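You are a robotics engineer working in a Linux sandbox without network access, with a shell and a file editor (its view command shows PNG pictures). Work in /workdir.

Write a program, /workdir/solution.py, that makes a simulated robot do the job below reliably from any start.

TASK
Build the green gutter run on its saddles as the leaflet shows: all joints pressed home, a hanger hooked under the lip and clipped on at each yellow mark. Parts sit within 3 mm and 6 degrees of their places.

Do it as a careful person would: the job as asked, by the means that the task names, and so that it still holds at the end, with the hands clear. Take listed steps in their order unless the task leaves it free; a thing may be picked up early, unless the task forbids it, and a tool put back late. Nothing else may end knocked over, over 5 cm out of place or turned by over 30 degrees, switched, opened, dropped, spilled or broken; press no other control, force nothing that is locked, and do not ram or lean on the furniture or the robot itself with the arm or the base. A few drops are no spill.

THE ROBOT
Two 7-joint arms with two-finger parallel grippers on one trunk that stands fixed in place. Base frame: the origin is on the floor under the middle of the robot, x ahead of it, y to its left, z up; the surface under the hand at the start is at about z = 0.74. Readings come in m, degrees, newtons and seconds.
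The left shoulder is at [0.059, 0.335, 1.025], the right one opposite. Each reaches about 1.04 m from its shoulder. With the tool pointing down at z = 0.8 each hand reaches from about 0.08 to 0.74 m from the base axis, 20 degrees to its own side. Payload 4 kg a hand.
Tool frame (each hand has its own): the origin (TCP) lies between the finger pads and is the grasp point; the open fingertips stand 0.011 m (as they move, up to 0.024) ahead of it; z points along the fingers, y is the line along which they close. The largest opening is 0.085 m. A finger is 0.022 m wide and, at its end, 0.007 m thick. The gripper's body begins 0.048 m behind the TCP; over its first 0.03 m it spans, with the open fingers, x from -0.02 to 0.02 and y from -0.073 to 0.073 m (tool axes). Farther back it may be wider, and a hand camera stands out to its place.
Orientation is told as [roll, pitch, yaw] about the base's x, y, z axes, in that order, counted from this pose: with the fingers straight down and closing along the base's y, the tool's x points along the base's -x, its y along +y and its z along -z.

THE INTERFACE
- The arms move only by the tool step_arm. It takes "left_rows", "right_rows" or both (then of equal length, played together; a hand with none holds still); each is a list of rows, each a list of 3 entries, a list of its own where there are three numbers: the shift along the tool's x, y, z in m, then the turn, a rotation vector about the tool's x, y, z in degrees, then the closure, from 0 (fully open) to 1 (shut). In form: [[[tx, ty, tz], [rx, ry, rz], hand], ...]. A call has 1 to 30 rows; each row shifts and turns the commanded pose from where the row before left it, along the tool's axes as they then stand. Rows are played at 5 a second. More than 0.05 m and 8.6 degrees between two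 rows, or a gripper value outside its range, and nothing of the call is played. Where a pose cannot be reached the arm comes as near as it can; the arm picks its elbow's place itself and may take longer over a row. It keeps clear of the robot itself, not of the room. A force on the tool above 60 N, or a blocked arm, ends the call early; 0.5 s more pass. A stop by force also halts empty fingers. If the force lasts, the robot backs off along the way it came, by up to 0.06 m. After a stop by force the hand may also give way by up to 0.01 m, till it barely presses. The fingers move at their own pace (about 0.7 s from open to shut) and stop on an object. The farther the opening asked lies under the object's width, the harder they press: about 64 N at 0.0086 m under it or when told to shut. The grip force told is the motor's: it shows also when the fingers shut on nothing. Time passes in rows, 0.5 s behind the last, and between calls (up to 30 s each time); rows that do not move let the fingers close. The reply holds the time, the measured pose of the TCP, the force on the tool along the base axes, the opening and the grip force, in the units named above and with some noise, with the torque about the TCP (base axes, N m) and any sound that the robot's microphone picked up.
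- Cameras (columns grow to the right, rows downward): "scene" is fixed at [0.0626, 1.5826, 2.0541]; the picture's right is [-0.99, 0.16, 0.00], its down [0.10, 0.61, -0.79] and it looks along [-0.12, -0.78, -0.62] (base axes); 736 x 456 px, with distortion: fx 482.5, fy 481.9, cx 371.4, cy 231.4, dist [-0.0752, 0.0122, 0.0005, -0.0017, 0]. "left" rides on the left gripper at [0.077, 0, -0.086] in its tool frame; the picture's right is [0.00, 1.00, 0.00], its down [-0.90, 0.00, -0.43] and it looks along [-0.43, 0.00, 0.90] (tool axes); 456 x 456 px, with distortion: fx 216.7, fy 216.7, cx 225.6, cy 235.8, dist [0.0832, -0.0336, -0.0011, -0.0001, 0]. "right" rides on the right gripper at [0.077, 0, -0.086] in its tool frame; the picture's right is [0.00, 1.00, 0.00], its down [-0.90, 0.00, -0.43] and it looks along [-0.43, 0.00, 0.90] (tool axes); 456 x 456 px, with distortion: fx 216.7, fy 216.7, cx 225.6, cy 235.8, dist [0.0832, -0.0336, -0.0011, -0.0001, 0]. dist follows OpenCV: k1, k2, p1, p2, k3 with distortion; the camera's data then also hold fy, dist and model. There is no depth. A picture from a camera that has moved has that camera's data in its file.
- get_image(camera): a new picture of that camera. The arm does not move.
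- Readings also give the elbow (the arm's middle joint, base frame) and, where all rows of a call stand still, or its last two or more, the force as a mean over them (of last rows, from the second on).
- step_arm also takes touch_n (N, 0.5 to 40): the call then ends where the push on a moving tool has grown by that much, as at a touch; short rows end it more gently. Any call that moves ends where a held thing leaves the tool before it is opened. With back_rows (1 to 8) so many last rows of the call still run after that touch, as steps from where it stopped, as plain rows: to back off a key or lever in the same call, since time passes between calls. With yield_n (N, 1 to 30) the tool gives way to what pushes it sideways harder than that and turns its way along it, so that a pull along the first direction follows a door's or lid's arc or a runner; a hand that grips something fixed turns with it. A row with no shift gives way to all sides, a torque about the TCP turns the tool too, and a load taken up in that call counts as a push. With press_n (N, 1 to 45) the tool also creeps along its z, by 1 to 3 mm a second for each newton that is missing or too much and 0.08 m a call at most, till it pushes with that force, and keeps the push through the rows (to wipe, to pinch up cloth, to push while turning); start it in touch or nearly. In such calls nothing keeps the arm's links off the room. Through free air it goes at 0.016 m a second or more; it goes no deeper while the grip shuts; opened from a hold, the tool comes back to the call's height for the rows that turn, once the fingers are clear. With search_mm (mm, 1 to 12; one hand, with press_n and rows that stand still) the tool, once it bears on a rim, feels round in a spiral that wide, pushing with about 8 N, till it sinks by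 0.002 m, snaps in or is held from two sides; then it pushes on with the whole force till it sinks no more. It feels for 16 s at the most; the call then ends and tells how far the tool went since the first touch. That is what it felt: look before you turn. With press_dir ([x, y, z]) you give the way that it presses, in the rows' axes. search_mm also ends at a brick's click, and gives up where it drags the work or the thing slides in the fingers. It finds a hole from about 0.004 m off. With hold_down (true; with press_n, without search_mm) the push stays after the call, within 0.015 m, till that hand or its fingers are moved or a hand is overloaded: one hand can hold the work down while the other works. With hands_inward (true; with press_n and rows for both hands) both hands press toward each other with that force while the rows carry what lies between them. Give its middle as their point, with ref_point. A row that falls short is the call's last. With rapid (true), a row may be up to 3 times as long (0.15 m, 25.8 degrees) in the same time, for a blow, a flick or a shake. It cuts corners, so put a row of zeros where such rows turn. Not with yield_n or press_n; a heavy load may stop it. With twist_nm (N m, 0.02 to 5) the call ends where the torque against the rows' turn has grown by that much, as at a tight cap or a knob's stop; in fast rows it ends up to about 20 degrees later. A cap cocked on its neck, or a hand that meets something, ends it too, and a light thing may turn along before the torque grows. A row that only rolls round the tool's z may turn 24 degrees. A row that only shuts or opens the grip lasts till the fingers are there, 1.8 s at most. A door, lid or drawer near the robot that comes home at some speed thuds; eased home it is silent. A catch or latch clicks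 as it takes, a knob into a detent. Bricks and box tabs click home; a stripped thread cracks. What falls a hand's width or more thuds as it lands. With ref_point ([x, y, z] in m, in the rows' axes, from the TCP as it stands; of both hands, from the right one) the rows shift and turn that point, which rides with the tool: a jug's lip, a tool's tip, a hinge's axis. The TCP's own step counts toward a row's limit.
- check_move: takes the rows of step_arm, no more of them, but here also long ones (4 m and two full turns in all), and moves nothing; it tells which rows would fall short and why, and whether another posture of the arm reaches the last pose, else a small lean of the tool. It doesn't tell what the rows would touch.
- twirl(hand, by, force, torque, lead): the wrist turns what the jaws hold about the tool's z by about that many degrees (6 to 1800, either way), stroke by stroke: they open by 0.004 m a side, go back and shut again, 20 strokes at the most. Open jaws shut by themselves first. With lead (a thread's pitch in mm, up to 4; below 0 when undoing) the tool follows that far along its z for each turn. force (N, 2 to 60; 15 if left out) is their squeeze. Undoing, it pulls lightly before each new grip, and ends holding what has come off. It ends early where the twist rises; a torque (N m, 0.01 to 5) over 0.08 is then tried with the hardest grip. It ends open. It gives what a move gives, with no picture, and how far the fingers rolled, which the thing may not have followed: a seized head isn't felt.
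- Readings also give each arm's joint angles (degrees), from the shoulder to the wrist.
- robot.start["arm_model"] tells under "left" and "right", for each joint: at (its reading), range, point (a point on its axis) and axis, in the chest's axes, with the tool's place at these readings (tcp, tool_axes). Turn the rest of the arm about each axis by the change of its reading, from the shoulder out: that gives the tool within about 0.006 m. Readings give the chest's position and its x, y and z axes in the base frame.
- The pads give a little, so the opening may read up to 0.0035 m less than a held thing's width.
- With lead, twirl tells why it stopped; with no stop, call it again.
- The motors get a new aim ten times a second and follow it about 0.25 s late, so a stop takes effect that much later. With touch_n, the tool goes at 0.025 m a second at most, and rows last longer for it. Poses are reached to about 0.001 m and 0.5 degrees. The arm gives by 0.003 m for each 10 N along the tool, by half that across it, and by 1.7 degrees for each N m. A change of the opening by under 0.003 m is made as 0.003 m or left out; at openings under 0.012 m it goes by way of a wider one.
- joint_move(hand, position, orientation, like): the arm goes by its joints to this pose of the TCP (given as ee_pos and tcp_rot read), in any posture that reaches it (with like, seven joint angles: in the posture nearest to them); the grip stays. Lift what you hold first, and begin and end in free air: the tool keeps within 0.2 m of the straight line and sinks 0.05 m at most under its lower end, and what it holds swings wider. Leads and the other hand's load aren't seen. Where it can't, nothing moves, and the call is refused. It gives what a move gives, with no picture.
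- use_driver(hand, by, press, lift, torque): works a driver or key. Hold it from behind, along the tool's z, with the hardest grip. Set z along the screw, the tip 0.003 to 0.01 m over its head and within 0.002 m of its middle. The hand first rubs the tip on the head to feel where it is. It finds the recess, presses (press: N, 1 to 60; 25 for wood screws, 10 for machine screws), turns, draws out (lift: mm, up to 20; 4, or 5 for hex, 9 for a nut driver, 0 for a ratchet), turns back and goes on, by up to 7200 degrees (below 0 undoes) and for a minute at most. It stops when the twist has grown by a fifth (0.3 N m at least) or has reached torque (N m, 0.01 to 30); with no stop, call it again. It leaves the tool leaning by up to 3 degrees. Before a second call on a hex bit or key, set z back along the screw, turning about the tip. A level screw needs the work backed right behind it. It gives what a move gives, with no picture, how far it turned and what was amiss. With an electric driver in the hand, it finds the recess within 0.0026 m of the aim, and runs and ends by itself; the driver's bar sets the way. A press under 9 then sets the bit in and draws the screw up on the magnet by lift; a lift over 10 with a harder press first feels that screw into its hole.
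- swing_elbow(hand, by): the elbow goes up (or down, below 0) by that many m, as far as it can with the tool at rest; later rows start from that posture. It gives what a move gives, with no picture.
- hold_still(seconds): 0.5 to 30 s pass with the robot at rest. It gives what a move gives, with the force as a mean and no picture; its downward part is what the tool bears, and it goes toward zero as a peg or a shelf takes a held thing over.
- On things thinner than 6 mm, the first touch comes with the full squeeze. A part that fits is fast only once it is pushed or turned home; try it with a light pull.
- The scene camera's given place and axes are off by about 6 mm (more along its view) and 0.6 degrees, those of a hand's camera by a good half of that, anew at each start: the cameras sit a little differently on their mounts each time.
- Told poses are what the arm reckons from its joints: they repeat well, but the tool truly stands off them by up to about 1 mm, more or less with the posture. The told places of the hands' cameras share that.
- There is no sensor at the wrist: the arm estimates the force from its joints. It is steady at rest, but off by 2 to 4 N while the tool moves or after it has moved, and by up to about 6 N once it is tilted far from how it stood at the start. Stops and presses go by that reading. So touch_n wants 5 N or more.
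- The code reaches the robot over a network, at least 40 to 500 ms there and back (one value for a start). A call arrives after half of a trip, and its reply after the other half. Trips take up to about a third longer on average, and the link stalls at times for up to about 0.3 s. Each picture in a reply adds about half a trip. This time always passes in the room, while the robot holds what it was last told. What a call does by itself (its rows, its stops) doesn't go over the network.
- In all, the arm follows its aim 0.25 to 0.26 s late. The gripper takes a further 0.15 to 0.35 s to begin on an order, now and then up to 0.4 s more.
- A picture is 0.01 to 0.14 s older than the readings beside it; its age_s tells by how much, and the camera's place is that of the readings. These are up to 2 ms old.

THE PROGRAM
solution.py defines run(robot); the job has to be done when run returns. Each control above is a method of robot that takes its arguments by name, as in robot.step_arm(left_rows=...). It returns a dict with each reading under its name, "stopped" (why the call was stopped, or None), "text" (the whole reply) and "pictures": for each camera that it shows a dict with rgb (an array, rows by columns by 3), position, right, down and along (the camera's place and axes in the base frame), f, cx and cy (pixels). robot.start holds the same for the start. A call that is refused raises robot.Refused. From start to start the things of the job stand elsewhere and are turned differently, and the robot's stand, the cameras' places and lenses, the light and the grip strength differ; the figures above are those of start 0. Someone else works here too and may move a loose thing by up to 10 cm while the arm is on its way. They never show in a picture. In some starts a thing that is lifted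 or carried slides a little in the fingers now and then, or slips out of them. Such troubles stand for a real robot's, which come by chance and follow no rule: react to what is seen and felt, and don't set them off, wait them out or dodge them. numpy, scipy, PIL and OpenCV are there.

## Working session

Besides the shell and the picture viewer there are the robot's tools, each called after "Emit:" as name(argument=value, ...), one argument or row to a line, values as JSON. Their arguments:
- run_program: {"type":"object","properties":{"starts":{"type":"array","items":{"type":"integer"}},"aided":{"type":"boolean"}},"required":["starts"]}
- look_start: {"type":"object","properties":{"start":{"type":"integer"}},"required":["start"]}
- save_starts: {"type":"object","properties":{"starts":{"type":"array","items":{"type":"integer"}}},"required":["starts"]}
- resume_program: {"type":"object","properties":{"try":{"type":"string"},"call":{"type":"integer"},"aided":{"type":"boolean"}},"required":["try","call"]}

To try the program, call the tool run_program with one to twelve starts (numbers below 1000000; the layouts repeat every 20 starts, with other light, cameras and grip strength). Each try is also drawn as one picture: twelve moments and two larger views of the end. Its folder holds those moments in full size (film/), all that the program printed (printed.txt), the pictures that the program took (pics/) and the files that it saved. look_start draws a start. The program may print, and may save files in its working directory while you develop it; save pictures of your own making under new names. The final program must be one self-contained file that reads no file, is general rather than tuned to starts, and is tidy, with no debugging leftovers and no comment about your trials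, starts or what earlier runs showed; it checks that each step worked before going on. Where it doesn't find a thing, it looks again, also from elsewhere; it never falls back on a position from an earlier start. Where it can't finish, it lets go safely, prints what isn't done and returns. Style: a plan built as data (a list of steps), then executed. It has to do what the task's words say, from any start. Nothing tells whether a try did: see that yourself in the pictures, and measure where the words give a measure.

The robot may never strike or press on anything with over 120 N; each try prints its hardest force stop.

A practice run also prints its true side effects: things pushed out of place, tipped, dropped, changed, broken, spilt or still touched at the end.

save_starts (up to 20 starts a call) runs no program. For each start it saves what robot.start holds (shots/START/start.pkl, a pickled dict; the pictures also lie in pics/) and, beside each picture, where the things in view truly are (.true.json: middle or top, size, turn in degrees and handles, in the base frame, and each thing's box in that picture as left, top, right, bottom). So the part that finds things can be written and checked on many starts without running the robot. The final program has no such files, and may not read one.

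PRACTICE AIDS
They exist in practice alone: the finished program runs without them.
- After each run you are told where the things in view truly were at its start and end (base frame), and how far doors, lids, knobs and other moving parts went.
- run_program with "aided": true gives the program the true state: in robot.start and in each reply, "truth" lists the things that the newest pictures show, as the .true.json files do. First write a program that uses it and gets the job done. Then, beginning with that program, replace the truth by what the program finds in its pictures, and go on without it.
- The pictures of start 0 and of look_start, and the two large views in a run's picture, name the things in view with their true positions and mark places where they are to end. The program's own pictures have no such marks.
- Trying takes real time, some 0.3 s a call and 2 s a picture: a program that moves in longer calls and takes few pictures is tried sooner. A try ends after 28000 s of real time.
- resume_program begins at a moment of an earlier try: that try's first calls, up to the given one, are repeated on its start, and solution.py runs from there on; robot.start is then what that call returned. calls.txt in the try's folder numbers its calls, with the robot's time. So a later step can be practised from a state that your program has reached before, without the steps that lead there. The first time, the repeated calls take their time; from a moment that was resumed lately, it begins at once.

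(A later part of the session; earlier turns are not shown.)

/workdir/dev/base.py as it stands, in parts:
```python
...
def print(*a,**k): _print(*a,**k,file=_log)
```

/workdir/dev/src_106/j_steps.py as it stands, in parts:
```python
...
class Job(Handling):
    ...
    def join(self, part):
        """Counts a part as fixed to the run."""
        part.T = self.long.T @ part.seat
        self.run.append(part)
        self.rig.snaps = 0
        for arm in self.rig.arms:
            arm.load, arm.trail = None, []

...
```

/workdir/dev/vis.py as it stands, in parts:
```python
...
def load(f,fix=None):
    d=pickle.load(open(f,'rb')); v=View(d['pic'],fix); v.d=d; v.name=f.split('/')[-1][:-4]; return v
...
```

```bash
cd /workdir; cat src/h_bench.py; cat /tmp/t8.py; cat dev/lg.sh; cat dev/mkres.sh
```

```text
# ---------------------------------------------------------------- looking and moving

# Places looked at first, for each hand: a spot on the board, the tool's lean about x and y, and its yaw.
SURVEY = [(((-90, 220), (0, 0, 90)), ((-90, -200), (0, 0, 90))),
          (((-110, 220), (0, -12, 180)), ((-110, -200), (0, 15, 180))),
          (((-70, 300), (0, 0, 270)), ((-90, -200), (25, 0, 270))),
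          (((-110, 40), (20, 0, 270)), ((-90, -400), (0, 0, 270))),
          (((-110, 40), (0, 12, 180)), ((-110, -400), (0, -12, 180))),
          (((-110, 40), (-25, 0, 90)), ((-90, -400), (-25, 0, 90)))]


class Bench:
    """What is known of the things on the board, and the ways to look at them and to move among them."""

    def __init__(self, robot):
        self.rig = Rig(robot)
        self.left, self.right = self.rig.arms
        self.board, self.long = Thing("board", board_shape()), Thing("long gutter", gutter_shape(LONG, HOLE))
        self.parts, self.run = kit(), [self.long]  # run: all that is joined together
        self.home = None  # the long gutter's place in the board's frame
        self.marks = []  # where along the run the hangers go
        self.posted = []  # hands that stand at the run to back it
        self.misses = []  # tool poses at which a grip has failed

    @property
    def things(self):
        return [thing for thing in (self.board, self.long, *self.parts) if thing.T is not None]

    @property
    def level(self):
        return self.board.T[2, 3] + BOARD_TOP

    @property
    def off_saddles(self):
        x, _, z = (inv(self.board.T @ self.home) @ self.long.T)[:3, 3]
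        return abs(z) > 1 or abs(x) > 6

    def without(self, *things):
        return [thing for thing in self.things if thing not in things]

    def named(self, name):
        return next(part for part in self.parts if part.name == name)

    # ---- moving

    def way(self, arm, goal, sag=0):
        """Up, across and down to a tool pose, no higher than the things under the way call for."""
        margin = 6 if arm.load else 16
        relief, points = Relief(self.without(arm.load), margin), arm.bulk
        a, b, ways = stance(arm.aim), stance(goal), []
        for corners in ([], [np.r_[a[0], b[1:]]], [np.r_[b[0], a[1:]]]):
            stances, height = [a, *corners, b], max(a[2], b[2])
            for p, q in zip(stances, stances[1:]):
                for s in np.linspace(p, q, int(np.linalg.norm((q - p) * (1, 1, 0, 2, 2, 2)) / 6) + 2):
                    height = max(height, s[2] + margin + sag - relief.room(apply(from_stance(s), points)))
            ways.append((height + 8 * len(corners), [from_stance(np.r_[s[:2], height, s[3:]]) for s in stances]))
        poses = [arm.aim, *min(ways, key=lambda entry: entry[0])[1], goal]
        return [T for last, T in zip(poses, poses[1:]) if max(apart(last, T)) > 0.5] or [goal]

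    def travel(self, arm, goal, sag=0):
        """Takes a hand to a tool pose in free air, after the other hand has made room.

        sag is how much lower than believed its load may hang."""
        other, goal = arm.other, arm.bent(goal)
        if not other.load and other not in self.posted and arm.sign * (goal[1, 3] - other.T[1, 3]) < 300:
            self.park(other)
        for afresh in (arm.twisted and not arm.load, True):
            if afresh:
                arm.go(at(z=max(0, self.level + 310 - arm.T[2, 3])) @ arm.aim)
                self.unwind(arm)
            try:
                arm.go(*self.way(arm, goal, sag), speed=150 if arm.load else 220)
            finally:
                arm.note_free()
            if apart(arm.T, goal)[0] < 8 and apart(arm.T, goal)[1] < 4:
                return
            if afresh or "out of reach" not in self.rig.now["text"]:
                break
        raise Trouble(f"the {arm.side} hand does not reach its place")

    def unwind(self, arm):
        """Brings an arm to the posture in which its wrist can turn the tool freely both ways."""
        for x, y, z, lean in ((0.55, 0.22, 1.1, 15), (0.45, 0.3, 1.08, 0), (0.5, 0.35, 1.15, 0), (0.55, 0.4, 1.05, 10)):
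            try:
                self.rig.call("joint_move", hand=arm.side, position=[x, arm.sign * y, z], orientation=[0, -lean, 180],
                              like=[0, 15, 0, 85, 0, 80, 0])
            except self.rig.robot.Refused:
                continue
            arm.note_free()
            return
        raise Trouble(f"the {arm.side} arm finds no way to its working posture")

    def park(self, arm):
        y, z = self.board.T[1:3, 3]
        arm.go(*self.way(arm, at(430, y - 100 + arm.sign * 450, z + 250) @ down(180)), speed=220)
        arm.note_free()

    def raise_hands(self):
        self.posted = []
        self.rig.go({arm: [at(z=max(0, self.level + 175 - arm.T[2, 3])) @ arm.aim] for arm in self.rig.arms}, speed=150)
        for arm in self.rig.arms:
            arm.note_free()

    def withdraw(self, arm, by=70):
        arm.aim = arm.T
        arm.go(arm.aim @ at(z=-by), speed=100)
        arm.note_free()

    # ---- looking

    def viewpoint(self, arm, spot, lean_and_yaw, distance=265):
        """A tool pose, as near as can be to this lean, from which the camera has a spot amid its clear field."""
        relief = Relief(self.things, 20)
        changes = [(x, y, far) for x in range(-30, 31, 10) for y in range(-30, 31, 10) for far in range(0, 150, 15)]
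        for x, y, far in sorted(changes, key=lambda change: np.hypot(*change[:2]) + change[2] / 5):
            back = -EYE - (distance + far) * vec(-0.15, 0, 0.99)
            T = from_stance(np.r_[spot, vec(x, y, 0) + lean_and_yaw]) @ at(*back)
            if arm.reaches(T) and relief.room(apply(T, hand_shape(85).cloud)) > 15:
                return T
        raise Trouble(f"the {arm.side} hand cannot look there")

    def find_board(self):
        views = list(self.rig.first_views)
        for arm in self.rig.arms:
            self.unwind(arm)
        for shift in (0, 170, -170):
            self.rig.go({arm: [at(500, arm.sign * 220 + shift, 1120) @ leaning(28)] for arm in self.rig.arms})
            views += [self.rig.look(arm) for arm in self.rig.arms]
            search = Search(views, [], vec(250, -550, 780), vec(900, 650, 890), 5)
            if search.find([self.long, self.board], 788) > GLIMPSED:
                return
        raise Trouble("the long gutter is not in sight")

    def survey(self):
        self.find_board()
        views = {arm: [] for arm in self.rig.arms}
        for stations in SURVEY:
            self.rig.go({arm: [self.viewpoint(arm, apply(self.board.T, (*spot, BOARD_TOP)), attitude, 280)]
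                         for arm, (spot, attitude) in zip(views, stations)}, pause=2)
            for arm in views:
                views[arm].append(self.rig.look(arm))
        for arm in views:
            arm.note_free()
        self.take_stock(views)
        self.inspect()  # the run's place is noted from where it is checked later, so that the views' errors cancel
        self.home = inv(self.board.T) @ self.long.T

    def take_stock(self, views):
        """Calibrates the cameras and finds everything, from each hand's views."""
        xs, ys = np.meshgrid(*(np.arange(low + 6, high - 6) for low, high in (BOARD_X, BOARD_Y)), indexing="ij")
        grid = apply(self.board.T, np.stack([xs, ys, np.full_like(xs, BOARD_TOP)], -1))
        for arm in views:
            arm.camera.wood = np.median([view.wood_tone() for view in views[arm]], axis=0)
        level = np.mean([calibrate(arm.camera, views[arm], grid, self.level) for arm in views])
        views = sum(views.values(), [])
        heading = np.degrees(np.arctan2(self.board.T[1, 0], self.board.T[0, 0]))
        self.board.T = self.long.T = at(*self.board.T[:2, 3], level - BOARD_TOP) @ turn("z", heading)
        fit([self.long, self.board], views, [], vec(8, 8, 0.01, 0.001, 0.001, 2), reaches=(12, 9, 5, 3, 2))
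        fit([self.board], views, self.things, vec(2, 2, 0.01, 0.001, 0.001, 0.5))
        if self.track_run(views) < SEEN:
            raise Trouble("the long gutter is not where it seemed to be")
        self.home = inv(self.board.T) @ self.long.T
        for cap in (part for part in self.parts if part.slot is not None):
            cap.T = self.board.T @ cap.slot
            if fit([cap], views, self.things, vec(4, 2, 1, 3, 1, 2)) < SEEN:
                cap.T = None
        search = self.search(views, self.things)
        for part in self.parts:
            if part.T is None:
                if search.find([part], self.level) > FOUND:
                    search.strike_out(part)
                else:
                    part.T = None
        self.marks = yellow_marks(self.long, views, self.without(self.long))

    def search(self, views, known, middle=None):
        if middle is None:
            points = apply(self.board.T, self.board.shape.cloud)
            return Search(views, known, points.min(axis=0) - (30, 30, 0), points.max(axis=0) + (30, 30, 60))
        return Search(views, known, np.r_[middle[:2] - 190, self.level - 15], np.r_[middle[:2] + 190, self.level + 160])

    def place_run(self, T):
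        self.long.T = T
        for part in self.run[1:]:
            part.T = T @ part.seat

    def track_run(self, views, slack=vec(1.5, 2.5, 0.01, 0.001, 0.001, 0.3), **how):
        """Corrects where the run lies, by its green parts."""
        before, green = self.long.T, [thing for thing in self.run if GREEN in thing.shape.stuff]
        agree = fit(green, views, self.things, slack, before @ at(20, -80, 0), **how)
        self.place_run(self.long.T if agree > SEEN else before)
        return agree

    def inspect(self):
        """Looks along the run, and finds it and the board anew: the run may have slid, rolled or been knocked aside."""
        views = []
        for ys, attitude in (((150, -200), (0, -25, 180)), ((60, -340), (0, 0, 180))):
            goals = {arm: self.viewpoint(arm, apply(self.board.T, (0, y, 0)), attitude, 290)
                     for arm, y in zip(self.rig.arms, ys)}
            for arm in goals:
                if arm.sign * (arm.T[1, 3] - goals[arm.other][1, 3]) < 180:  # it stands in the other hand's way
                    self.travel(arm, goals[arm])
            self.rig.go({arm: self.way(arm, goal) for arm, goal in goals.items()})
            for arm in goals:
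                arm.note_free()
                views.append(self.rig.look(arm))
        fit([self.board], views, self.things, vec(4, 6, 0.01, 0.001, 0.001, 1), reaches=(9, 5, 3, 2))
        home, tried = self.board.T @ self.home, []
        y = (inv(home) @ self.long.T)[1, 3]
        flat, free = vec(4, 6, 0.01, 0.001, 0.001, 1), vec(5, 6, 3, 1, 5, 1.5)
        for start, slack in (*((at(y=y + by), flat) for by in (0, -15, -30, -45, 15)),
                             (at(6, y, 3) @ turn("y", -6), free), (at(-6, y, 3) @ turn("y", 6), free)):
            self.place_run(home @ start)
            agree = self.track_run(views, slack)
            if slack is flat or apart(home, self.long.T)[1] > 3:
                tried.append((agree, self.long.T))
            if agree > 0.5 and slack is flat:
                break
        if max(agree for agree, _ in tried) < SEEN:
            for guess in self.search(views, self.without(*self.run)).guesses(self.long.shape):
                self.place_run(guess)
                tried.append((self.track_run(views, vec(9, 12, 9, 5, 9, 5), reaches=(15, 12, 9, 5, 3, 2)), self.long.T))
        agree, T = max(tried, key=lambda entry: entry[0])
        self.place_run(T)
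        if agree < SEEN:
            raise Trouble("the run is not seen on its saddles")
        return views

    def check_run(self):
        self.inspect()
        if self.off_saddles:
            raise Trouble("the run has been pushed off its saddles")

    def sight(self, arm):
        """Looks at what a hand holds, which may have slid in the fingers, and at the run."""
        view, part, before = self.rig.look(arm), arm.load, arm.load.T
        if arm.likeness.follow(view, part, arm.T) < 0.5:
            part.T = before
            if not part.shape.is_round or (inv(self.long.T) @ before)[2, 3] > 85:  # lower down, the back wall hides it
                raise Trouble(f"the {part.name} is not seen in the hand as it was gripped")
        arm.held = inv(arm.T) @ part.T
        self.track_run([view])

    def sight_across(self, arm):
        """Lets the other hand look at a held cap, which the hand's own camera sees only edge on."""
        cap, other = arm.load, arm.other
        other.jaws(OPEN)
        self.travel(other, self.viewpoint(other, cap.middle, (38 * arm.sign, 0, 180), 290))
        views, before, middle = [self.rig.look(other)], cap.T, at(*cap.shape.middle)
        self.track_run(views)
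        starts = [[at(z=-slide) @ before] for slide in (0, 8, 16, 24, 32)]
        if best_fit([cap], starts, views, self.things, vec(3, 0.2, 4, 2, 4, 0.2), 0.6, reaches=(9, 5, 3, 2)) < SEEN:
            cap.T = before
            raise Trouble(f"the {cap.name} is not seen in the hand")
        slide = unscrew(inv(before @ middle) @ cap.T @ middle) * (1, 0, 1, 0, 1, 0)  # the pads keep it in its plane
        cap.T = before @ middle @ screw(slide) @ inv(middle)
        arm.held = inv(arm.T) @ cap.T

    def sight_swing(self, arm):
        """Looks how far a cap that is pinched by its flared rim has swung about the fingertips."""
        cap, pivot = arm.load, at(*apply(arm.T, (0, 0, fingertip(0) - 4)))
        starts = [[pivot @ turn("z", swing) @ inv(pivot) @ cap.T] for swing in (0, 10, -10)]
        if best_fit([cap], starts, [self.rig.look(arm)], self.things, vec(1, 2, 2, 6, 3, 6), frame=pivot,
                    reaches=(12, 9, 5, 3, 2)) > GLIMPSED:
            arm.held = inv(arm.T) @ cap.T

    def seek(self, part):
        """Looks for a part around where it was, then all over the board."""
        places = [] if part.last_seen is None else [apply(part.last_seen, part.shape.middle)]
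        places += [apply(self.board.T, (-70, y, 0)) for y in (250, 30, -200, -420)]
        for place in places:
            arm = self.left if place[1] > 0 else self.right
            arm.jaws(OPEN)
            views = []
            for attitude in ((-10, 0, 270), (0, -25, 180), (0, 10, 180), (10, 0, 90)):
                self.travel(arm, self.viewpoint(arm, np.r_[place[:2], self.level], attitude, 300))
                views.append(self.rig.look(arm))
            self.track_run(views)
            search = self.search(views, self.things, place)
            tried = [(search.find([part], self.level) + 0.05, part.T)]
            if tried[0][0] < 0.5 or part.shape.is_cage:
                lying = [T for rest, _ in part.rests[1:] for T in search.guesses(part.shape, self.level, rest, 2)]
                tried.append((search.find([part], hunches=[part.last_seen, *lying]), part.T))
            agree, part.T = max(tried, key=lambda entry: entry[0])
            alike = [other for other in self.without(part) if other.name == part.name]
            if agree > FOUND and all(np.linalg.norm(part.middle - other.middle) > 12 for other in alike):
                # A cage's rings alone seem to fit however it lies.
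                if not part.shape.is_cage or search.fit_wires(part):
                    if part.shape.is_round:  # one of its grips is then level, should it lie on its side
                        part.T = spun_like(part.T, turn("y", -90))
                    return
            part.T = None
        raise Trouble(f"the {part.name} is not in sight")

import glob,re,pickle,numpy as np
rows=[]
for f in sorted(glob.glob('runs/*/log.txt'))[::-1]:
    if int(f[5:8])<86: break
    s=open(f).read(); mk=re.findall(r'marks \[([^\]]*)\]',s)
    if not mk or '=== press on the left cap' not in s: continue
    marks=[float(x) for x in mk[-1].split()]; ys={0:[],1:[],2:[]}
    n0=int(re.search(r'=== press the outlet into its hole \(state (\d+)\)',s)[1])
    for v in glob.glob(f[:-7]+'v*.pkl'):
        if int(v.split('/v')[-1][:-4])<n0: continue
        T=pickle.load(open(v,'rb'))['truth'] or []
        l=next((u for u in T if 'long' in u['name']),None)
        for u in T:
            if l and 'hanger' in u['name']:
                y=1000*(u['centre'][1]-l['centre'][1]); ys[int(np.argmin(np.abs(y-np.array([-265,-75,115]))))].append(y)
    if all(ys.values()):
        y=[np.mean(ys[k]) for k in range(3)]; rows.append((*marks,*y)); print(f[5:8],f[14:-8],np.round(np.array(marks)-(-265,-75,115),1),np.round(np.array(y)-(-265,-75,115),1),end=' | ' if len(rows)%2 else '\n')
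R=np.array(rows); print(); print(R.mean(0).round(1),R.std(0).round(2),(R[:,3:]-R[:,:3]).std(0).round(2))
#!/bin/bash
# lg.sh RUN_start from to : compact log by call number
f=$(ls -d /workdir/runs/$1*|head -1)/log.txt
awk -v a=$2 -v b=$3 '/^#/{n=substr($1,2)+0} n>=a&&n<=b' $f | grep -v " look " | sed -E 's/\[ +/[/g; s/ +/ /g; s/ \]/]/g; s/long gutter/run/' | cut -c1-${4:-200}
#!/bin/bash
# mkres.sh RUN_startS STATE [nsteps] [extra.py] : build a solution that resumes at that state
cat > /tmp/res.py <<E
def run(robot):
    pics=robot.start.setdefault('pictures',{})
    for k in ('left','right'):
        if k not in pics: pics[k]=pickle.load(open('/workdir/shots/0/start.pkl','rb'))['pictures'][k]
    job=Job(robot); _load(job,'/workdir/runs/$1/s$(printf %03d $2).pkl'); D.n=$2
    steps=plan()
    steps[0].finished=True
    if len(job.marks)==3: steps[3].finished=True
    todo=[s for s in steps if not s.done(job)][:${3:-20}]
    if 'prepare' in globals(): todo=prepare(job,todo) or todo
    execute(job,todo)
E
[ -n "$4" ] && cat $4 >> /tmp/res.py
cd /workdir; ./build.sh /tmp/res.py
```

```bash
cd /workdir; cat src/f_robot.py; cat dev/hooks.py
```

```text
# ---------------------------------------------------------------- the robot

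OPEN = 85.0
EYE = vec(77, 0, -86)  # a hand's camera in its tool frame


class Relief:
    """The height of the tallest thing at each place."""

    def __init__(self, things, margin=0):
        points = np.concatenate([apply(thing.T, thing.shape.cloud) for thing in things])
        self.low = points[:, :2].min(axis=0) - 40
        cells = ((points[:, :2] - self.low) / 2).astype(int)
        heights = np.full(cells.max(axis=0) + 20, points[:, 2].min(), np.float32)
        np.maximum.at(heights, tuple(cells.T), points[:, 2])
        self.heights = cv2.dilate(heights, np.ones((3 + margin // 2 * 2,) * 2))

    def room(self, points):
        """How far these points could sink before one of them touches."""
        cells = ((points[:, :2] - self.low) / 2).astype(int).clip(0, np.array(self.heights.shape) - 1)
        return np.min(points[:, 2] - self.heights[tuple(cells.T)])


class Room:
    """How near points come to a set of things."""

    def __init__(self, things):
        self.tree = cKDTree(np.concatenate([apply(thing.T, thing.shape.cloud) for thing in things]))

    def distances(self, points, most):
        return self.tree.query(points, distance_upper_bound=most)[0].clip(None, most)

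    def touches(self, points, margin):
        """Whether any of the points is within the margin of something."""
        return self.distances(points, margin).min() < margin


class Arm:
    """One arm: what it reads, what it was last told and what it holds."""

    def __init__(self, rig, side):
        self.rig, self.side, self.camera = rig, side, Camera()
        self.sign = 1 if side == "left" else -1
        self.shoulder = vec(59, self.sign * 335, 1025)
        self.aim, self.closure, self.zero = self.T, 0.0, np.zeros(3)
        self.trail = []  # the poses it has passed since it was last in free air
        self.load = self.grip = self.likeness = None  # the part in the hand, how it was gripped, and how it looked
        self.held = None  # that part's pose in the tool frame

    @property
    def other(self):
        return self.rig.right if self is self.rig.left else self.rig.left

    def read(self, name):
        return np.array(self.rig.now[f"{self.side}_{name}"], float)

    @property
    def T(self):
        return at(*1000 * self.read("ee_pos")) @ turn("xyz", self.read("tcp_rot")) @ down(0)

    @property
    def width(self):
        return float(1000 * self.read("gripper_width"))

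    @property
    def hand(self):
        return Thing("hand", hand_shape(round(self.width)), self.T)

    @property
    def bulk(self):
        """Points all over the hand and what it holds, in the tool frame."""
        points = hand_shape(round(self.width)).cloud
        return np.r_[points, apply(self.held, self.load.shape.cloud)] if self.load else points

    @property
    def force(self):
        return self.read("wrist_force") - self.zero

    @property
    def twisted(self):
        """Whether the arm has drifted far from its working posture."""
        return abs(self.read("joint angles")[2]) > 100 or self.read("joint angles")[5] < 10

    def note_free(self):
        """Notes that the hand is in free air, where it stands at what it was told."""
        self.aim, self.trail = self.T, []

    def lose(self):
        part, self.load = self.load, None
        part.lose()
        self.jaws(self.grip.opening)  # they may have caught it again
        return Trouble(f"the {part.name} has slipped out of the hand")

    def tare(self):
        if np.linalg.norm(self.read("wrist_force")) > 14:
            raise Trouble(f"the {self.side} hand bears on something")
        self.zero = self.read("wrist_force")

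    def stretch(self, T):
        """The distance from the shoulder to the wrist with the tool at this pose."""
        return np.linalg.norm(apply(T, (0, 0, -309.5)) - self.shoulder)

    def reaches(self, T):
        return 265 < self.stretch(T) < 708 and 55 < stance(T)[5] < 305

    def bent(self, T):
        """A tool pose, leaned toward the shoulder as far as it takes to keep the elbow from locking straight."""
        axis = unit(np.cross(inv(T)[:3] @ (*self.shoulder, 1), (0, 0, 1)))
        poses = (T @ screw(np.r_[0, 0, 0, np.radians(lean) * axis]) for lean in range(45))
        if self.stretch(T) > 722: log('BENT', self.side, self.stretch(T), stance(T))  # DEV
        return next((leaned for leaned in poses if self.stretch(leaned) < 722), T)

    def can_pass(self, *way):
        """Asks the robot whether the arm could go through these poses."""
        corners = [stance(T) for T in (self.aim, *way)]
        poses = [from_stance(s) for a, b in zip(corners, corners[1:]) for s in np.linspace(a, b, 6)[1:]]
        rows = [self.row(A, B) for A, B in zip([self.aim, *poses], poses)]
        try:
            return "every row is in reach" in self.rig.robot.check_move(**{f"{self.side}_rows": rows})["text"]
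        except self.rig.robot.Refused:
            return False

    def track(self, way, speed, spin, pause):
        """One pose for each row of a way through these poses."""
        last, poses = stance(self.aim), []
        for goal in (stance(self.bent(T)) for T in way):
            step = goal - last
            swing = np.linalg.norm(step[3:5]) + abs(step[5])
            rows = int(np.ceil(5 * max(np.linalg.norm(step[:3]) / speed, swing / spin, 0.1)))
            poses += [from_stance(last + step * min(k / rows, 1)) for k in range(1, rows + pause + 1)]
            last = goal
        return poses

    def row(self, A, B):
        six = unscrew(inv(A) @ B)
        return [(six[:3] / 1000).tolist(), np.degrees(six[3:]).tolist(), self.closure]

    def row_to(self, T):
        last, self.aim = self.aim, T
        return self.row(last, T)

    def go(self, *way, **how):
        return self.rig.go({self: way}, **how)

    def settle(self, T, **how):
        """Goes to a pose in free air and makes up for what the arm falls short by."""
        self.go(T, **how)
        self.aim = self.T
        if apart(self.T, T)[0] > 0.6:
            self.go(T, speed=30)

    def creep(self, T, **how):
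        """Goes on to a pose and makes up for how far the hand has strayed along y."""
        self.aim = at(y=np.clip(self.T[1, 3] - self.aim[1, 3], -1, 1)) @ self.aim
        return self.go(T, **how)

    def feel_for_gap(self):
        """Presses down lightly and feels round till what the hand holds sinks in."""
        rows = {f"{self.side}_rows": [self.row(self.T, self.T)] * 30}
        self.rig.call("step_arm", **rows, press_n=8, press_dir=(-self.T[2, :3]).tolist(), search_mm=6)
        self.aim = self.T

    def retrace(self):
        """Goes back into free air the way it came."""
        gaps = [sum(apart(self.T, T)) for T in self.trail]
        way = [self.T]
        for T in reversed(self.trail[:int(np.argmin(gaps)) or 1] if gaps else []):
            if sum(apart(way[-1], T)) > 2.5:
                way.append(T)
        self.go(*way, speed=50, spin=15, may_stop=True)
        self.note_free()

    def jaws(self, width):
        closure = float(np.clip(1 - width / OPEN, 0, 1))
        if closure != self.closure:
            self.closure = closure
            self.go(self.aim, pause=0)


class Rig:
    """Both arms, their cameras and the microphone."""

    def __init__(self, robot):
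        self.robot, self.now = robot, robot.start
        self.snaps = self.pops = 0  # how often a joint has been heard to go home, and to come apart
        self.arms = self.left, self.right = Arm(self, "left"), Arm(self, "right")
        self.first_views = [View(robot.start["pictures"][arm.side], arm.camera, [arm.hand]) for arm in self.arms]

    def ask(self, control, **arguments):
        """The robot's reply to a call. What it has heard meanwhile is counted."""
        reply = getattr(self.robot, control)(**arguments)
        heard = "".join(line for line in reply["text"].splitlines() if line.startswith("heard:"))
        self.snaps, self.pops = self.snaps + heard.count("snap"), self.pops + heard.count("pop")
        return reply

    def call(self, control, **arguments):
        """Makes a move; returns why it was stopped."""
        self.now = self.ask(control, **arguments)
        for arm in self.arms:
            if arm.load:
                arm.load.T = arm.T @ arm.held
        return self.now["stopped"]

    def go(self, ways, speed=200.0, spin=40.0, pause=1, may_stop=False, **how):
        """Takes one arm or both along their ways; returns why that was stopped, if it may be."""
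        tracks = {arm: arm.track(way, speed, spin, pause) for arm, way in ways.items()}
        length, pops = max(map(len, tracks.values())), self.pops
        for arm, way in ways.items():
            arm.trail += [arm.T, *way[:-1]]
        for first in range(0, length, 30):
            batch = range(first, min(first + 30, length))
            rows = {f"{arm.side}_rows": [arm.row_to(track[min(k, len(track) - 1)]) for k in batch]
                    for arm, track in tracks.items()}
            stopped = self.call("step_arm", **rows, **how)
            if self.pops > pops:
                raise Trouble("a joint has come apart")
            if stopped:
                for arm in tracks:
                    arm.aim = arm.T
                for arm in tracks:
                    if arm.load and "left the tool" in stopped and f"{arm.side} hand" in stopped:
                        raise arm.lose()
                if may_stop:
                    return stopped
                if "left the tool" not in stopped:
                    raise Trouble(f"a move was stopped: {stopped}")
                return self.go({arm: way[-1:] for arm, way in ways.items()}, speed, spin, pause, **how)
        return None

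    def look(self, arm):
        picture = self.ask("get_image", camera=arm.side)["pictures"][arm.side]
        return View(picture, arm.camera, [a.hand for a in self.arms])



# ================= DEV HOOKS
import pickle,time,os,traceback
np.set_printoptions(suppress=True,precision=1,linewidth=200)
_log=open('log.txt','w',buffering=1)
J=open('joints.txt','w',buffering=1)
def log(*a): print(*a,file=_log)
class D: n=0; job=None; truth=None; pic=0; G=np.zeros(3); t0=time.time(); depth=0
_NAMES={'long gutter':'long','short gutter':'short','left cap':'left-hand','right cap':'right-hand'}
def _truth(t):
    if not D.truth or t.name=='board': return ''
    c=[u for u in D.truth if _NAMES.get(t.name,t.name) in u['name']]
    if not c: return ''
    p=apply(t.T,t.shape.cloud); m=t.middle; u=min(c,key=lambda u:np.linalg.norm(np.array(u['centre'])*1000-m))
    return f"err{m-np.array(u['centre'])*1000} y{u.get('yaw')} t{u.get('tilt')}"
def _pose(t): return f"{t.name} {t.middle-D.G} {Rot.from_matrix(t.T[:3,:3]).as_euler('xyz',degrees=True)}"
_call=Rig.call
def call(self,control,**k):
    r=_call(self,control,**k); D.n+=1; l=self.now
    s=' '.join(x for x in l['text'].split('\n') if x.startswith('heard') or 'reach' in x)
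    out=f"#{D.n} [{l['clock']:.0f}]"
    for a in self.arms:
        if f'{a.side}_rows' in k or k.get('hand')==a.side:
            st=stance(a.T); out+=f" {a.side[0].upper()}{st[:3]-D.G}{st[3:]} F{a.force.round().astype(int)} w{a.width:.1f} d{apart(a.T,a.aim)[0]:.1f}"
            J.write(f"{D.n} {a.side} {a.read('joint angles')} {a.read('elbow')*1000} {a.read('wrist_force')}\n")
    log(out,(r or '')[:90],s[:70]); return r
Rig.call=call
def look(self,arm):
    r=self.robot.get_image(camera=arm.side); D.n+=1; D.truth=r.get('truth'); pic=r['pictures'][arm.side]
    v=View(pic,arm.camera,[a.hand for a in self.arms]); v.n=D.n; j=D.job
    pickle.dump(dict(pic={k:(cv2.imencode('.png',x)[1] if k=='rgb' else x) for k,x in pic.items()},side=arm.side,truth=D.truth,hands=[(a.T,a.width) for a in self.arms],error=arm.camera.error,wood=arm.camera.wood,
        things=[(t.name,t.T) for t in j.things],load=[j.things.index(a.load) if a.load in j.things else None for a in self.arms],run=[j.things.index(t) for t in j.run if t in j.things]),open(f'v{D.n:03d}.pkl','wb'))
    log(f"#{D.n} look {arm.side}"); return v
Rig.look=look
def _wrapfit(f,name):
    def g(things,*a,**k):
        D.depth+=1; before=things[0].T
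        try: r=f(things,*a,**k)
        finally: D.depth-=1
        if not D.depth:
            t=things[0]; mv='' if before is None else f"moved{t.middle-apply(before,t.shape.middle)}"
            log(f"     {name} {r:.2f} n{getattr(fit0,'n',0) or getattr(globals()['fit'],'n',0)} {getattr(globals()['best_fit'],'all','') if name=='best' else ''} {_pose(t)} {mv} {_truth(t)}")
        return r
    return g
fit0=fit; fit=_wrapfit(fit,'fit'); best_fit=_wrapfit(best_fit,'best')
_init=Bench.__init__
def init(self,robot): D.job=self; _init(self,robot)
Bench.__init__=init
def _wrapstep(cls,name):
    f=getattr(cls,name)
    def g(self,*a,**k):
        log(f"--- {name} {[getattr(x,'name',getattr(x,'side',x)) for x in a if not isinstance(x,(list,tuple,np.ndarray))]} real {time.time()-D.t0:.0f}")
        try: r=f(self,*a,**k)
        except Exception as e:
            log('!!!',name,type(e).__name__,e if isinstance(e,Trouble) else traceback.format_exc()); raise
        if name=='find_board': D.G=np.r_[np.round(self.long.T[:2,3]/10)*10,788]
        if name in('survey','read_marks'): log('marks',np.array(self.marks),'level',self.level,[a.camera.error for a in self.rig.arms])
        return r
    setattr(cls,name,g)
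for _n in dir(Job):
    if _n.startswith('put_') or _n in STEPS_LOGGED: _wrapstep(Job,_n)

_follow=Likeness.follow
def follow(self,view,part,tool):
    r=_follow(self,view,part,tool); log(f"     follow {r:.2f} {Likeness.info[0]} {_pose(part)} {_truth(part)}"); return r
Likeness.follow=follow

# state for resumed runs
def _save(job,name):
    pickle.dump(dict(G=D.G,things=[t.T for t in (job.board,job.long,*job.parts)],seats=[p.seat for p in job.parts],run=[job.parts.index(p) for p in job.run[1:]],home=job.home,marks=job.marks,
        cams=[(a.camera.error,a.camera.wood) for a in job.rig.arms],closure=[a.closure for a in job.rig.arms],aims=[a.aim for a in job.rig.arms]),open(name,'wb'))
def _load(job,name):
    d=pickle.load(open(name,'rb')); D.G=d['G']
    for t,T in zip((job.board,job.long,*job.parts),d['things']): t.T=T
    for p,s in zip(job.parts,d['seats']): p.seat=s
    job.run+=[job.parts[i] for i in d['run']]; job.home=d['home']; job.marks=d['marks']
    for a,c,cl,aim in zip(job.rig.arms,d['cams'],d['closure'],d['aims']): a.camera.error,a.camera.wood=c; a.closure=cl; a.aim=aim
_carry=Step.carry_out
def carry_out(self,job):
    if job.home is not None: _save(job,f's{D.n:03d}.pkl')
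    log(f'=== {self.what} (state {D.n})'); return _carry(self,job)
Step.carry_out=carry_out
_can=Arm.can_pass
def can_pass(self,*way):
    r=_can(self,*way); D.n+=1; log(f'#{D.n} can_pass',self.side,r,stance(way[1])-np.r_[D.G,0,0,0],stance(way[-1])-np.r_[D.G,0,0,0]); return r
Arm.can_pass=can_pass
```

```bash
cd /workdir; dev/lg.sh 107_start650 152 186 230
```

```text
 follow 0.84 [-0.3 0.5 0.1] hanger [14.3 -73.4 151.4] [0.4 -30.4 -0.7] err[0.3 -0.4 -1.6] y-91.0 t31
 fit 0.56 n161 run [0.5 0.4 44.3] [0. -0. -0.1] moved[0.5 -0.2 0.] err[0.5 0.4 -0.7] y-90.0 t0
#153 [291] L[12.7 -74.5 162.8][0. -44.6 180.] F[-1 1 -1] w21.9 d1.0 
#154 [292] L[12.5 -74.6 161.7][-0. -44.6 180.] F[-1 0 -2] w21.9 d0.7 
#155 [293] L[6.4 -74.1 114.9][-0.1 -45. 180.] F[1 1 1] w21.9 d1.1 
 follow 0.83 [0.1 -0. -0.] hanger [8. -74.1 103.7] [-0.2 -30. 0.] err[1. -0.1 -1.3] y-90.0 t31
 fit 0.50 n51 run [0.9 -0.1 44.3] [0. -0. -0.1] moved[0.4 -0.5 0.] err[0.9 -0.1 -0.7] y-90.0 t0
#157 [295] L[7.1 -74.2 116.6][-0.1 -45. 180.] F[0 1 -1] w21.9 d0.6 
#158 [296] L[-9.2 -74.6 117.4][-0.1 -44.8 179.4] F[2 -1 3] w21.9 d0.3 
 follow 0.81 [0.4 -0.2 -0.1] hanger [-7.9 -74.5 105.8] [0.4 -29.8 -0.7] err[0.1 -0.5 -1.2] y-91.0 t30
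 fit 0.58 n92 run [0.9 -0.1 44.3] [0. -0. -0.2] moved[-0.1 0. 0.] err[0.9 -0.1 -0.7] y-90.0 t1
#160 [300] L[-3.1 -75. 106.5][0.1 -30. 179.6] F[2 0 0] w21.9 d1.0 
 follow 0.89 [-0.2 0.2 0.] hanger [-4.7 -74.9 95.2] [0.3 -15. -0.4] err[0.3 -0.9 -1.8] y-91.0 t16
 fit 0.65 n133 run [-0.7 0.7 44.3] [0. -0. -0.3] moved[-1.6 0.8 -0.] err[1.3 -0.3 -1.7] y-90.0 t2
#162 [301] L[-4.8 -74. 106.3][-0. -30.2 179.7] F[4 -1 -2] w21.9 d1.0 
#163 [303] L[0.4 -73.3 99.5][0. -22.9 179.5] F[3 -1 1] w21.9 d0.8 
#164 [304] L[5.3 -73.8 97.3][-0.1 -19.3 179.6] F[0 0 6] w21.9 d2.3 
#165 [306] L[7.1 -74.2 93.5][0.1 -14.9 179.7] F[0 -3 7] w21.9 d3.0 
#166 [307] L[7.3 -74.2 93.][0. -14.6 179.7] F[-1 -2 14] w21.9 d7.4 
#167 [308] L[7. -74. 92.9][-0.2 -14.3 179.3] F[0 -4 3] w21.9 d0.4 
#168 [309] L[7. -74. 92.8][0.3 -14.4 179.3] F[0 0 2] w39.6 d0.4 
#169 [311] L[-5.1 -73.4 141.5][0.3 -14.4 179.3] F[1 -2 -1] w39.6 d1.0 
#170 [312] L[-5.1 -73.4 141.6][0.3 -14.4 179.3] F[2 -2 -1] w0.0 d0.1 
#171 [314] L[56.4 -74.1 135.2][-0.3 -15.1 179.8] F[0 -2 1] w0.0 d0.6 
#172 [316] L[56.6 -74. 115.3][-0.2 -15.2 179.8] F[-2 3 8] w0.0 d4.7 
--- press_down ['left', <function Job.press_clip.<locals>.<lambda> at 0x7f057921a480>] real 618
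#173 [316] L[56.8 -74.1 115.][-0.2 -15.5 179.9] F[-2 4 14] w0.0 d8.4 
#174 [318] L[57.9 -74.1 114.7][-0.3 -15.8 180.] F[-2 4 17] w0.0 d12.2 
#175 [319] L[58.9 -74.4 114.7][-0.4 -16.1 179.9] F[-2 2 22] w0.0 d16.3 
#176 [320] L[56.5 -74.7 115.][-0.3 -15.3 179.8] F[0 1 8] w0.0 d4.4 
#177 [321] L[40.5 -73.9 168.5][-0.2 -15. 179.8] F[0 -1 0] w0.0 d4.4 
=== hook and clip on hanger 3 (state 177)
--- put_hanger [2] real 631
--- take [] real 631
#178 [323] L[40.5 -73.9 168.2][-0.2 -14.9 179.8] F[0 0 0] w85.2 d0.3 
#179 [326] L[-170.2 -10.9 36.5][-0. -15.1 180.2] F[-1 0 -1] w85.2 d0.7 
 fit 0.73 n193 hanger [-162.8 -10.7 -16.3] [-0. -0.1 0.] moved[-0.8 0. 0.] err[0.2 -0.7 -1.3] y-90.0 t1
#181 [328] L[-169.4 -10.6 35.7][0.3 -15.3 180.2] F[-2 0 0] w40.5 d1.2 
#182 [329] L[-169. -10.9 33.4][0.3 -15.2 180.2] F[1 -1 2] w40.5 d0.6 
#183 [330] L[-169. -10.9 33.6][0.3 -15.3 180.2] F[1 0 2] w40.5 d0.6 
#184 [332] L[-158.1 -10.7 -6.9][0.3 -15.2 180.2] F[-1 -1 2] w40.5 d0.5 
#185 [334] L[-158.1 -10.8 -6.7][0.3 -15.2 180.2] F[-1 -1 2] w21.9 d0.5 
```

```bash
cd /workdir; python3 /tmp/t8.py; cat src/g_parts.py | sed -n 1,108p
```

```text
107 657 [ 0.3 -0.2 -0.1] [ 0.8 -1.  -0.5] | 107 650 [0.6 0.6 0.5] [-1.1 -2.9 -1. ]
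107 649 [0.3 0.6 0.5] [-0.8  1.1 -0.9] | 107 644 [ 0.4 -0.3  0. ] [ 0.6 -0.8 -0.4]
107 643 [0.9 0.1 0.2] [-1.9  0.1 -1.7] | 107 632 [0.2 0.4 0.2] [-0.2  0.8 -0.2]
104 617 [ 0.3 -0.3 -0.2] [-0.1 -0.4 -0.2] | 104 609 [1.1 0.9 0. ] [ 0.   1.  -1.3]
104 603 [ 0.3 -0.2 -0.1] [0. 1. 0.] | 104 600 [1.6 1.2 0.2] [ 0.  0. -2.]
104 510 [0.5 0.4 0. ] [ 0.9  0.1 -1.1] | 100 434 [ 0.  -0.5  0. ] [ 0.9 -1.   0.8]
100 433 [0.6 1.  0.5] [ 0.9 -1.  -0.9] | 100 432 [0.8 0.4 0. ] [ 0.  1. -2.]
100 424 [0.9 0.1 0.2] [-0.8 -0.8 -1. ] | 100 423 [0.3 0.3 0. ] [ 1.5  2.5 -0.9]
100 415 [0.8 0.  0. ] [ 0.8 -1.  -0.4] | 098 416 [ 0.3 -0.3 -0.1] [-2.  -1.  -0.9]
098 412 [0.  0.1 0.4] [ 0.9  1.  -0.1] | 098 410 [ 0.4 -0.1 -0.1] [ 1.  -0.  -0.2]
098 409 [0.5 0.7 0.3] [-0.8  1.   0. ] | 098 406 [ 0.8  0.  -0.3] [-0.7  0.3 -1. ]
097 400 [0.2 0.  0.2] [-0.4 -2.7 -0.7] | 088 326 [0.9 0.  0. ] [ 1.2  0.  -0.8]
088 325 [1.  0.3 0.2] [ 1.5  0.5 -0.2] | 088 324 [ 0.1 -0.3  0. ] [ 2.2 -1.2  0.6]
088 323 [0.8 0.7 0.2] [ 0.8  0.5 -1. ] | 088 322 [0.8 0.  0. ] [-0.8  2.  -1. ]
087 333 [ 0.3 -0.6  0. ] [ 1.6 -1.3 -0.2] | 087 321 [0.9 0.  0.2] [ 0.2 -0.  -0.8]
087 320 [ 0.5  0.4 -0.1] [1.3 0.3 0.8] | 087 319 [ 0.8 -0.1  0.1] [ 0.8  1.6 -0.6]
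087 318 [ 0.6 -0.1  0. ] [ 0.8 -0.6 -0. ] | 087 317 [0.4 0.1 0.4] [1. 1. 1.]

[-264.4  -74.8  115.1 -264.7  -75.   114.4] [0.34 0.42 0.2  0.98 1.18 0.71] [1.1  1.16 0.75]

# ---------------------------------------------------------------- the parts and their grips

SEEN = 0.3  # the share of a thing's edges that must agree with a picture
FOUND = 0.36  # the same, where nothing else tells that it is there
GLIMPSED = 0.18  # the same, where the camera's place is known only roughly or little of the thing is in view


@dataclass(eq=False)
class Grip:
    tool: np.ndarray  # the tool's pose in the part's frame
    opening: float  # on the way in
    shut: float = 0.0  # what is asked of the jaws to hold it
    width: float = 2.0  # what they then read

    @cache
    def weakness(self, shape):
        """A cost that grows as the pads cover less of a part, and as the part's weight pulls farther from them."""
        x, y, z = apply(inv(self.tool), shape.cloud).T
        tip = fingertip(self.width)
        covered = (np.abs(x) < 11) & (z < tip) & (z > tip - 38) & (np.abs(np.abs(y) - self.width / 2) < 3)
        lever = np.linalg.norm(apply(inv(self.tool), shape.middle)[[0, 2]])
        return 400 / max(covered.sum(), 1) + lever / 4


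def leaning(lean, yaw=180):
    """Fingers down, with the wrist leaned toward the front of the gutter."""
    return turn("y", -lean) @ down(yaw)


def wall_grips(ys):
    return [Grip(at(62.5, y, 70) @ turn("x", lean) @ down(270), 18) for lean in (0, 15, -15, 30, -30) for y in ys]


def cap_grips(cap):
    """Holds on the plate of a cap that is on the run, in the long gutter's frame."""
    inward = np.sign(cap.shape.middle[1])
    return [Grip(cap.seat @ at(15, inward, z) @ leaning(lean), 20) for z in (78, 84) for lean in (0, 10, 20)]


def pinches(*spots):
    """Grips from all round each spot, given as its place, the axis along which the fingers close, and its width."""
    across = {"x": turn("z", 90), "y": np.eye(4), "z": turn("x", 90)}
    return [Grip(at(*place) @ across[axis] @ turn("y", angle) @ turn("z", side) @ at(z=-ahead),
                 min(width + 15, OPEN), width - 4 if width > 30 else 0, width)
            for ahead in (2, 10, 17, 23, 28) for place, axis, width in spots
            for angle in range(0, 360, 15) for side in (0, 180)]


@dataclass(eq=False)
class Part(Thing):
    name: str
    shape: Shape
    seat: np.ndarray  # its place in the long gutter's frame
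    grips: list  # those with which it is put on the run, the best first
    pinches: list  # those with which it can be turned over or moved aside
    rests: list  # how it may be laid down, the best first, each with the tilt from which it falls into that
    slot: np.ndarray = None  # a cap's place in the board's frame: it stands only there
    T: np.ndarray = None  # unknown until it is found
    last_seen: np.ndarray = None  # its pose before it was lost

    def lose(self):
        self.last_seen, self.T = self.T, None

    def twins(self, step):
        """The poses that are the same as the one it has: a round part's spins, in these steps."""
        return [self.T @ turn("z", spin) for spin in range(0, 360, step if self.shape.is_round else 360)]


def kit():
    """The parts that are to be put on the long gutter."""
    upright, on_back, on_ends = np.eye(4), turn("z", 90) @ turn("y", 90), (turn("x", 90), turn("x", -90))
    joiner = Part("joiner", joiner_shape(), at(y=-161), [Grip(at(-65.3, -13.5, 94.5) @ down(270), 18)],
                  pinches(((66, 0, 70), "x", 2), *(((66, y, 45), "x", 2) for y in (-14, 14, -20, 20)),
                          *(((22, y, -3), "z", 2) for y in (-14, 14)),
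                          ((60, 0, 45), "y", 59), ((22, 0, 3), "y", 59), ((-40, 0, 40), "y", 59)),
                  [(upright, 25), (on_back, 25), *((end, 15) for end in on_ends)])
    short = Part("short gutter", gutter_shape(SHORT), at(y=-257), wall_grips((0, -30, 30)),
                 pinches(*(((62.5, y, 70), "x", 2) for y in (0, -60, 60)),
                         *(((62.5, y, 45), "x", 2) for y in (-78, 78)), *(((22, y, 0), "z", 2) for y in (-78, 78))),
                 [(upright, 30), (on_back, 30), *((end, 5) for end in on_ends)])
    hangers = [Part("hanger", hanger_shape(), None,
                    [Grip(at(x, 0, 29) @ leaning(lean), opening, width=22)
                     for opening in (40, 32) for x in (5, 12, -2) for lean in (15, 10, 20, 25, 30, 5)],
                    pinches(((15, 0, 18), "y", 22), ((-35, 0, 10), "y", 22), ((50, 0, 15), "y", 22),
                            *(((60, y, 20), "x", 5) for y in (-5, 5)), *(((-60, y, 15), "x", 5) for y in (-5, 5)),
                            *(((-25, y, 2), "z", 2) for y in (-4, 4))),
                    [(upright, 20), *((side, 30) for side in on_ends)]) for _ in range(3)]
    outlet = Part("outlet", outlet_shape(), at(*HOLE, -27.5),
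                  [Grip(at(z=41) @ leaning(lean), 72, 50, 57) for lean in (10, 0, 20)],
                  pinches(((0, 0, 30), "y", 57), ((0, 0, 12), "y", 46), ((0, 12, 16.5), "z", 33)),
                  [(upright, 30), (on_back, 30)])
    strainer = Part("strainer", strainer_shape(), at(*HOLE, -15.5),
                    [Grip(at(z=z) @ leaning(lean), 72, 53, 55) for z in (48, 60) for lean in (10, 0, 20)],
                    pinches(((0, 0, 40), "y", 55), ((0, 0, 38), "z", 75)), [(upright, 10), (on_back, 50)])
    caps = [Part(name, cap_shape(-out), at(y=seat), [Grip(at(17, -out, 68) @ leaning(0), 20)],
                 pinches(*(((66, -9 * out, z), "x", 2) for z in (45, 70)),
                         ((15, -out, 70), "y", 2), ((-66, -7 * out, 75), "z", 26)),
                 [(upright, 0), (turn("x", -90 * out), 75)], at(2, slot, -31.8))
            for name, out, seat, slot in (("left cap", 1, 162.2, 274), ("right cap", -1, -354, -473))]
    return [joiner, short, *hangers, outlet, strainer, *caps]


def spun_like(T, other):
    """A round part's pose, spun about its axis to face the same way as the other pose."""
    x = inv(T)[:3, :3] @ other[:3, 0]
    return T @ turn("z", np.degrees(np.arctan2(x[1], x[0])))
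```

```bash
cd /workdir; cat > /tmp/t9.py <<'E'
import glob,pickle,sys,numpy as np
run,a,b=sys.argv[1],int(sys.argv[2]),int(sys.argv[3])
for v in sorted(glob.glob(f'runs/{run}/v*.pkl')):
    n=int(v[-7:-4])
    if not a<=n<=b: continue
    T=pickle.load(open(v,'rb'))['truth'] or []
    print(n,' | '.join(f"{u['name'][:7]} {np.round(np.array(u['centre'])*1000).astype(int)} y{u.get('yaw')} t{u.get('tilt')}" for u in T if ('hanger' in u['name'] and u['centre'][2]>0.85) or 'long' in u['name'] or 'short' in u['name']))
E
python3 /tmp/t9.py 107_start650 108 260
```

```text
110 long gr [521 101 833] y-90.0 t0 | short g [ 521 -157  833] y0.0 t90
112 long gr [521 101 833] y-90.0 t0 | hidden  [ 535 -165  938] y-90.0 t30 | short g [ 521 -157  833] y0.0 t90
116 long gr [521 101 833] y-90.0 t0 | hidden  [ 529 -165  893] y-90.0 t31 | short g [ 521 -157  833] y0.0 t90
120 long gr [520 101 833] y-90.0 t1 | hidden  [ 514 -165  894] y-89.0 t30 | short g [ 520 -157  833] y0.0 t90
122 long gr [518 101 834] y-90.0 t4 | hidden  [ 514 -166  882] y-90.0 t16 | short g [ 518 -157  834] y0.0 t90
141 long gr [520 100 833] y-90.0 t0 | hidden  [ 524 -166  870] y-90.0 t0 | short g [ 521 -157  833] y0.0 t90
147 long gr [520 100 833] y-90.0 t0 | hidden  [ 524 -166  870] y-90.0 t0 | short g [ 521 -157  833] y0.0 t90
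149 long gr [520 100 833] y-90.0 t0 | hidden  [531  24 941] y-90.0 t31 | hidden  [ 524 -166  870] y-90.0 t0 | short g [ 521 -157  833] y0.0 t90
152 long gr [520 100 833] y-90.0 t0 | hidden  [534  27 941] y-91.0 t31 | hidden  [ 524 -166  870] y-90.0 t0 | short g [ 521 -157  833] y0.0 t90
156 long gr [520 100 833] y-90.0 t0 | hidden  [527  26 893] y-90.0 t31 | hidden  [ 524 -166  870] y-90.0 t0 | short g [ 521 -157  833] y0.0 t90
159 long gr [520 100 833] y-90.0 t1 | hidden  [512  26 895] y-91.0 t30 | hidden  [ 522 -166  870] y-90.0 t1 | short g [ 520 -157  833] y0.0 t90
161 long gr [518 101 834] y-90.0 t2 | hidden  [515  26 885] y-91.0 t16 | hidden  [ 520 -166  871] y-90.0 t2 | short g [ 519 -157  834] y0.0 t90
180 long gr [520 103 833] y-90.0 t0 | hidden  [523  25 870] y-90.0 t0 | hidden  [ 523 -163  870] y-90.0 t0 | short g [ 520 -155  833] y0.0 t90
186 long gr [520 103 833] y-90.0 t0 | hidden  [523  25 870] y-90.0 t0 | hidden  [ 523 -163  870] y-90.0 t0 | short g [ 520 -155  833] y0.0 t90
188 long gr [520 103 833] y-90.0 t0 | hidden  [533 217 940] y-90.0 t31 | hidden  [523  25 870] y-90.0 t0 | hidden  [ 523 -163  870] y-90.0 t0 | short g [ 520 -155  833] y0.0 t90
191 long gr [520 103 833] y-90.0 t0 | hidden  [529 218 893] y-90.0 t30 | hidden  [523  25 870] y-90.0 t0 | hidden  [ 523 -163  870] y-90.0 t0 | short g [ 520 -155  833] y0.0 t90
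195 long gr [519 103 833] y-90.0 t2 | hidden  [513 218 894] y-90.0 t30 | hidden  [521  25 870] y-90.0 t2 | hidden  [ 521 -163  870] y-90.0 t2 | short g [ 519 -155  833] y0.0 t90
197 long gr [519 103 834] y-90.0 t2 | hidden  [516 218 885] y-90.0 t16 | hidden  [520  25 871] y-90.0 t2 | hidden  [ 520 -163  871] y-90.0 t2 | short g [ 519 -155  834] y0.0 t90
215 long gr [522 104 833] y-90.0 t0 | hidden  [525 218 870] y-90.0 t0 | hidden  [524  26 870] y-90.0 t1 | hidden  [ 523 -162  870] y-90.0 t0 | short g [ 521 -153  833] y0.0 t90
220 long gr [522 104 833] y-90.0 t0 | hidden  [525 218 870] y-90.0 t0 | hidden  [525  26 870] y-90.0 t1 | hidden  [ 523 -162  870] y-90.0 t0 | short g [ 521 -153  833] y0.0 t90
223 long gr [522 104 833] y-90.0 t0 | hidden  [525 218 870] y-90.0 t0 | hidden  [525  26 870] y-90.0 t1 | hidden  [ 523 -162  870] y-90.0 t0 | short g [ 521 -153  833] y0.0 t90
226 long gr [522 104 833] y-90.0 t0 | hidden  [525 218 870] y-90.0 t0 | hidden  [525  26 870] y-90.0 t1 | hidden  [ 523 -162  870] y-90.0 t0 | short g [ 521 -153  833] y0.0 t90
229 long gr [522 104 833] y-90.0 t0 | hidden  [525 218 870] y-90.0 t0 | hidden  [525  26 870] y-90.0 t1 | hidden  [ 523 -162  870] y-90.0 t0 | short g [ 521 -153  833] y0.0 t90
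232 long gr [522 104 833] y-90.0 t0 | hidden  [525 218 870] y-90.0 t0 | hidden  [525  26 870] y-90.0 t1 | hidden  [ 523 -162  870] y-90.0 t0 | short g [ 521 -153  833] y0.0 t90
247 long gr [521 109 833] y-90.0 t0 | hidden  [525 223 870] y-90.0 t0 | hidden  [524  31 870] y-90.0 t1 | hidden  [ 523 -157  870] y-90.0 t0 | short g [ 521 -149  833] y0.0 t90
248 long gr [521 109 833] y-90.0 t0 | hidden  [525 223 870] y-90.0 t0 | hidden  [524  31 870] y-90.0 t1 | hidden  [ 523 -157  870] y-90.0 t0 | short g [ 521 -149  833] y0.0 t90
250 long gr [521 109 833] y-90.0 t0 | hidden  [525 223 870] y-90.0 t0 | hidden  [524  31 870] y-90.0 t1 | hidden  [ 523 -157  870] y-90.0 t0 | short g [ 521 -149  833] y0.0 t90
251 long gr [521 109 833] y-90.0 t0 | hidden  [525 223 870] y-90.0 t0 | hidden  [524  31 870] y-90.0 t1 | hidden  [ 523 -157  870] y-90.0 t0 | short g [ 521 -149  833] y0.0 t90
254 long gr [521 109 833] y-90.0 t0 | hidden  [525 223 870] y-90.0 t0 | hidden  [524  31 870] y-90.0 t1 | hidden  [ 523 -157  870] y-90.0 t0 | short g [ 521 -149  833] y0.0 t90
260 long gr [521 109 833] y-90.0 t0 | hidden  [525 223 870] y-90.0 t0 | hidden  [524  31 871] y-90.0 t1 | hidden  [ 523 -157  870] y-90.0 t0 | short g [ 521 -149  833] y0.0 t90
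```

```bash
cd /workdir; cat dev/vm.py | head -30; python3 dev/vm.py 107_start650 122 161 197 141; sed -n '/def yellow_marks/,/^def /p' src/*.py
```

```text
import sys,pickle,cv2,numpy as np
d=sys.argv[1]; ims=[]
for n in sys.argv[2:]:
    im=cv2.imdecode(pickle.load(open(f'/workdir/runs/{d}/v{int(n):03d}.pkl','rb'))['pic']['rgb'],1)[:,:,::-1]
    im=cv2.rotate(np.ascontiguousarray(im),cv2.ROTATE_180); cv2.putText(im,n,(4,16),0,0.55,(0,255,255),1); ims.append(im)
while len(ims)%3: ims.append(ims[0]*0)
cv2.imwrite('/tmp/m.png',np.vstack([np.hstack(ims[i:i+3]) for i in range(0,len(ims),3)]))
def yellow_marks(gutter, views, others):
    """Where along a gutter the marks on the inside of its back wall are."""
    ys = np.arange(gutter.shape.cloud[:, 1].min() + 5, gutter.shape.cloud[:, 1].max() - 5, 0.5)
    wall = apply(gutter.T, [[(GUTTER[2][0], y, z) for z in (20, 30, 40, 50)] for y in ys])
    total, count = np.zeros((2, len(ys)))
    for view in views:
        eye, uv = view.T[:3, 3], view.pixels(wall)
        stuff, depth, _ = cast(eye, wall.reshape(-1, 3) - eye, [gutter, *others, *view.near])
        weight = view.shows(uv, 3) & ((stuff == GREY) & (depth > 0.99)).reshape(uv.shape[:2])
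        weight = weight * ((unit(wall - eye) @ gutter.T[:3, 0]) > 0.15)
        total += np.sum(weight * sample(view.tones, uv)[..., 1], axis=1)
        count += weight.sum(axis=1)
    warm = total / count.clip(1)
    warm = np.where(count > 1, warm - np.median(warm[count > 1] if count.max() > 1 else 0), 0)
    runs, number = label(warm > 0.12)
    return [float(np.average(ys[runs == k], weights=warm[runs == k] - 0.12)) for k in range(1, number + 1)
            if 5 < np.sum(runs == k) < 24 and warm[runs == k].max() > 0.22]


def edge_field(view):
```

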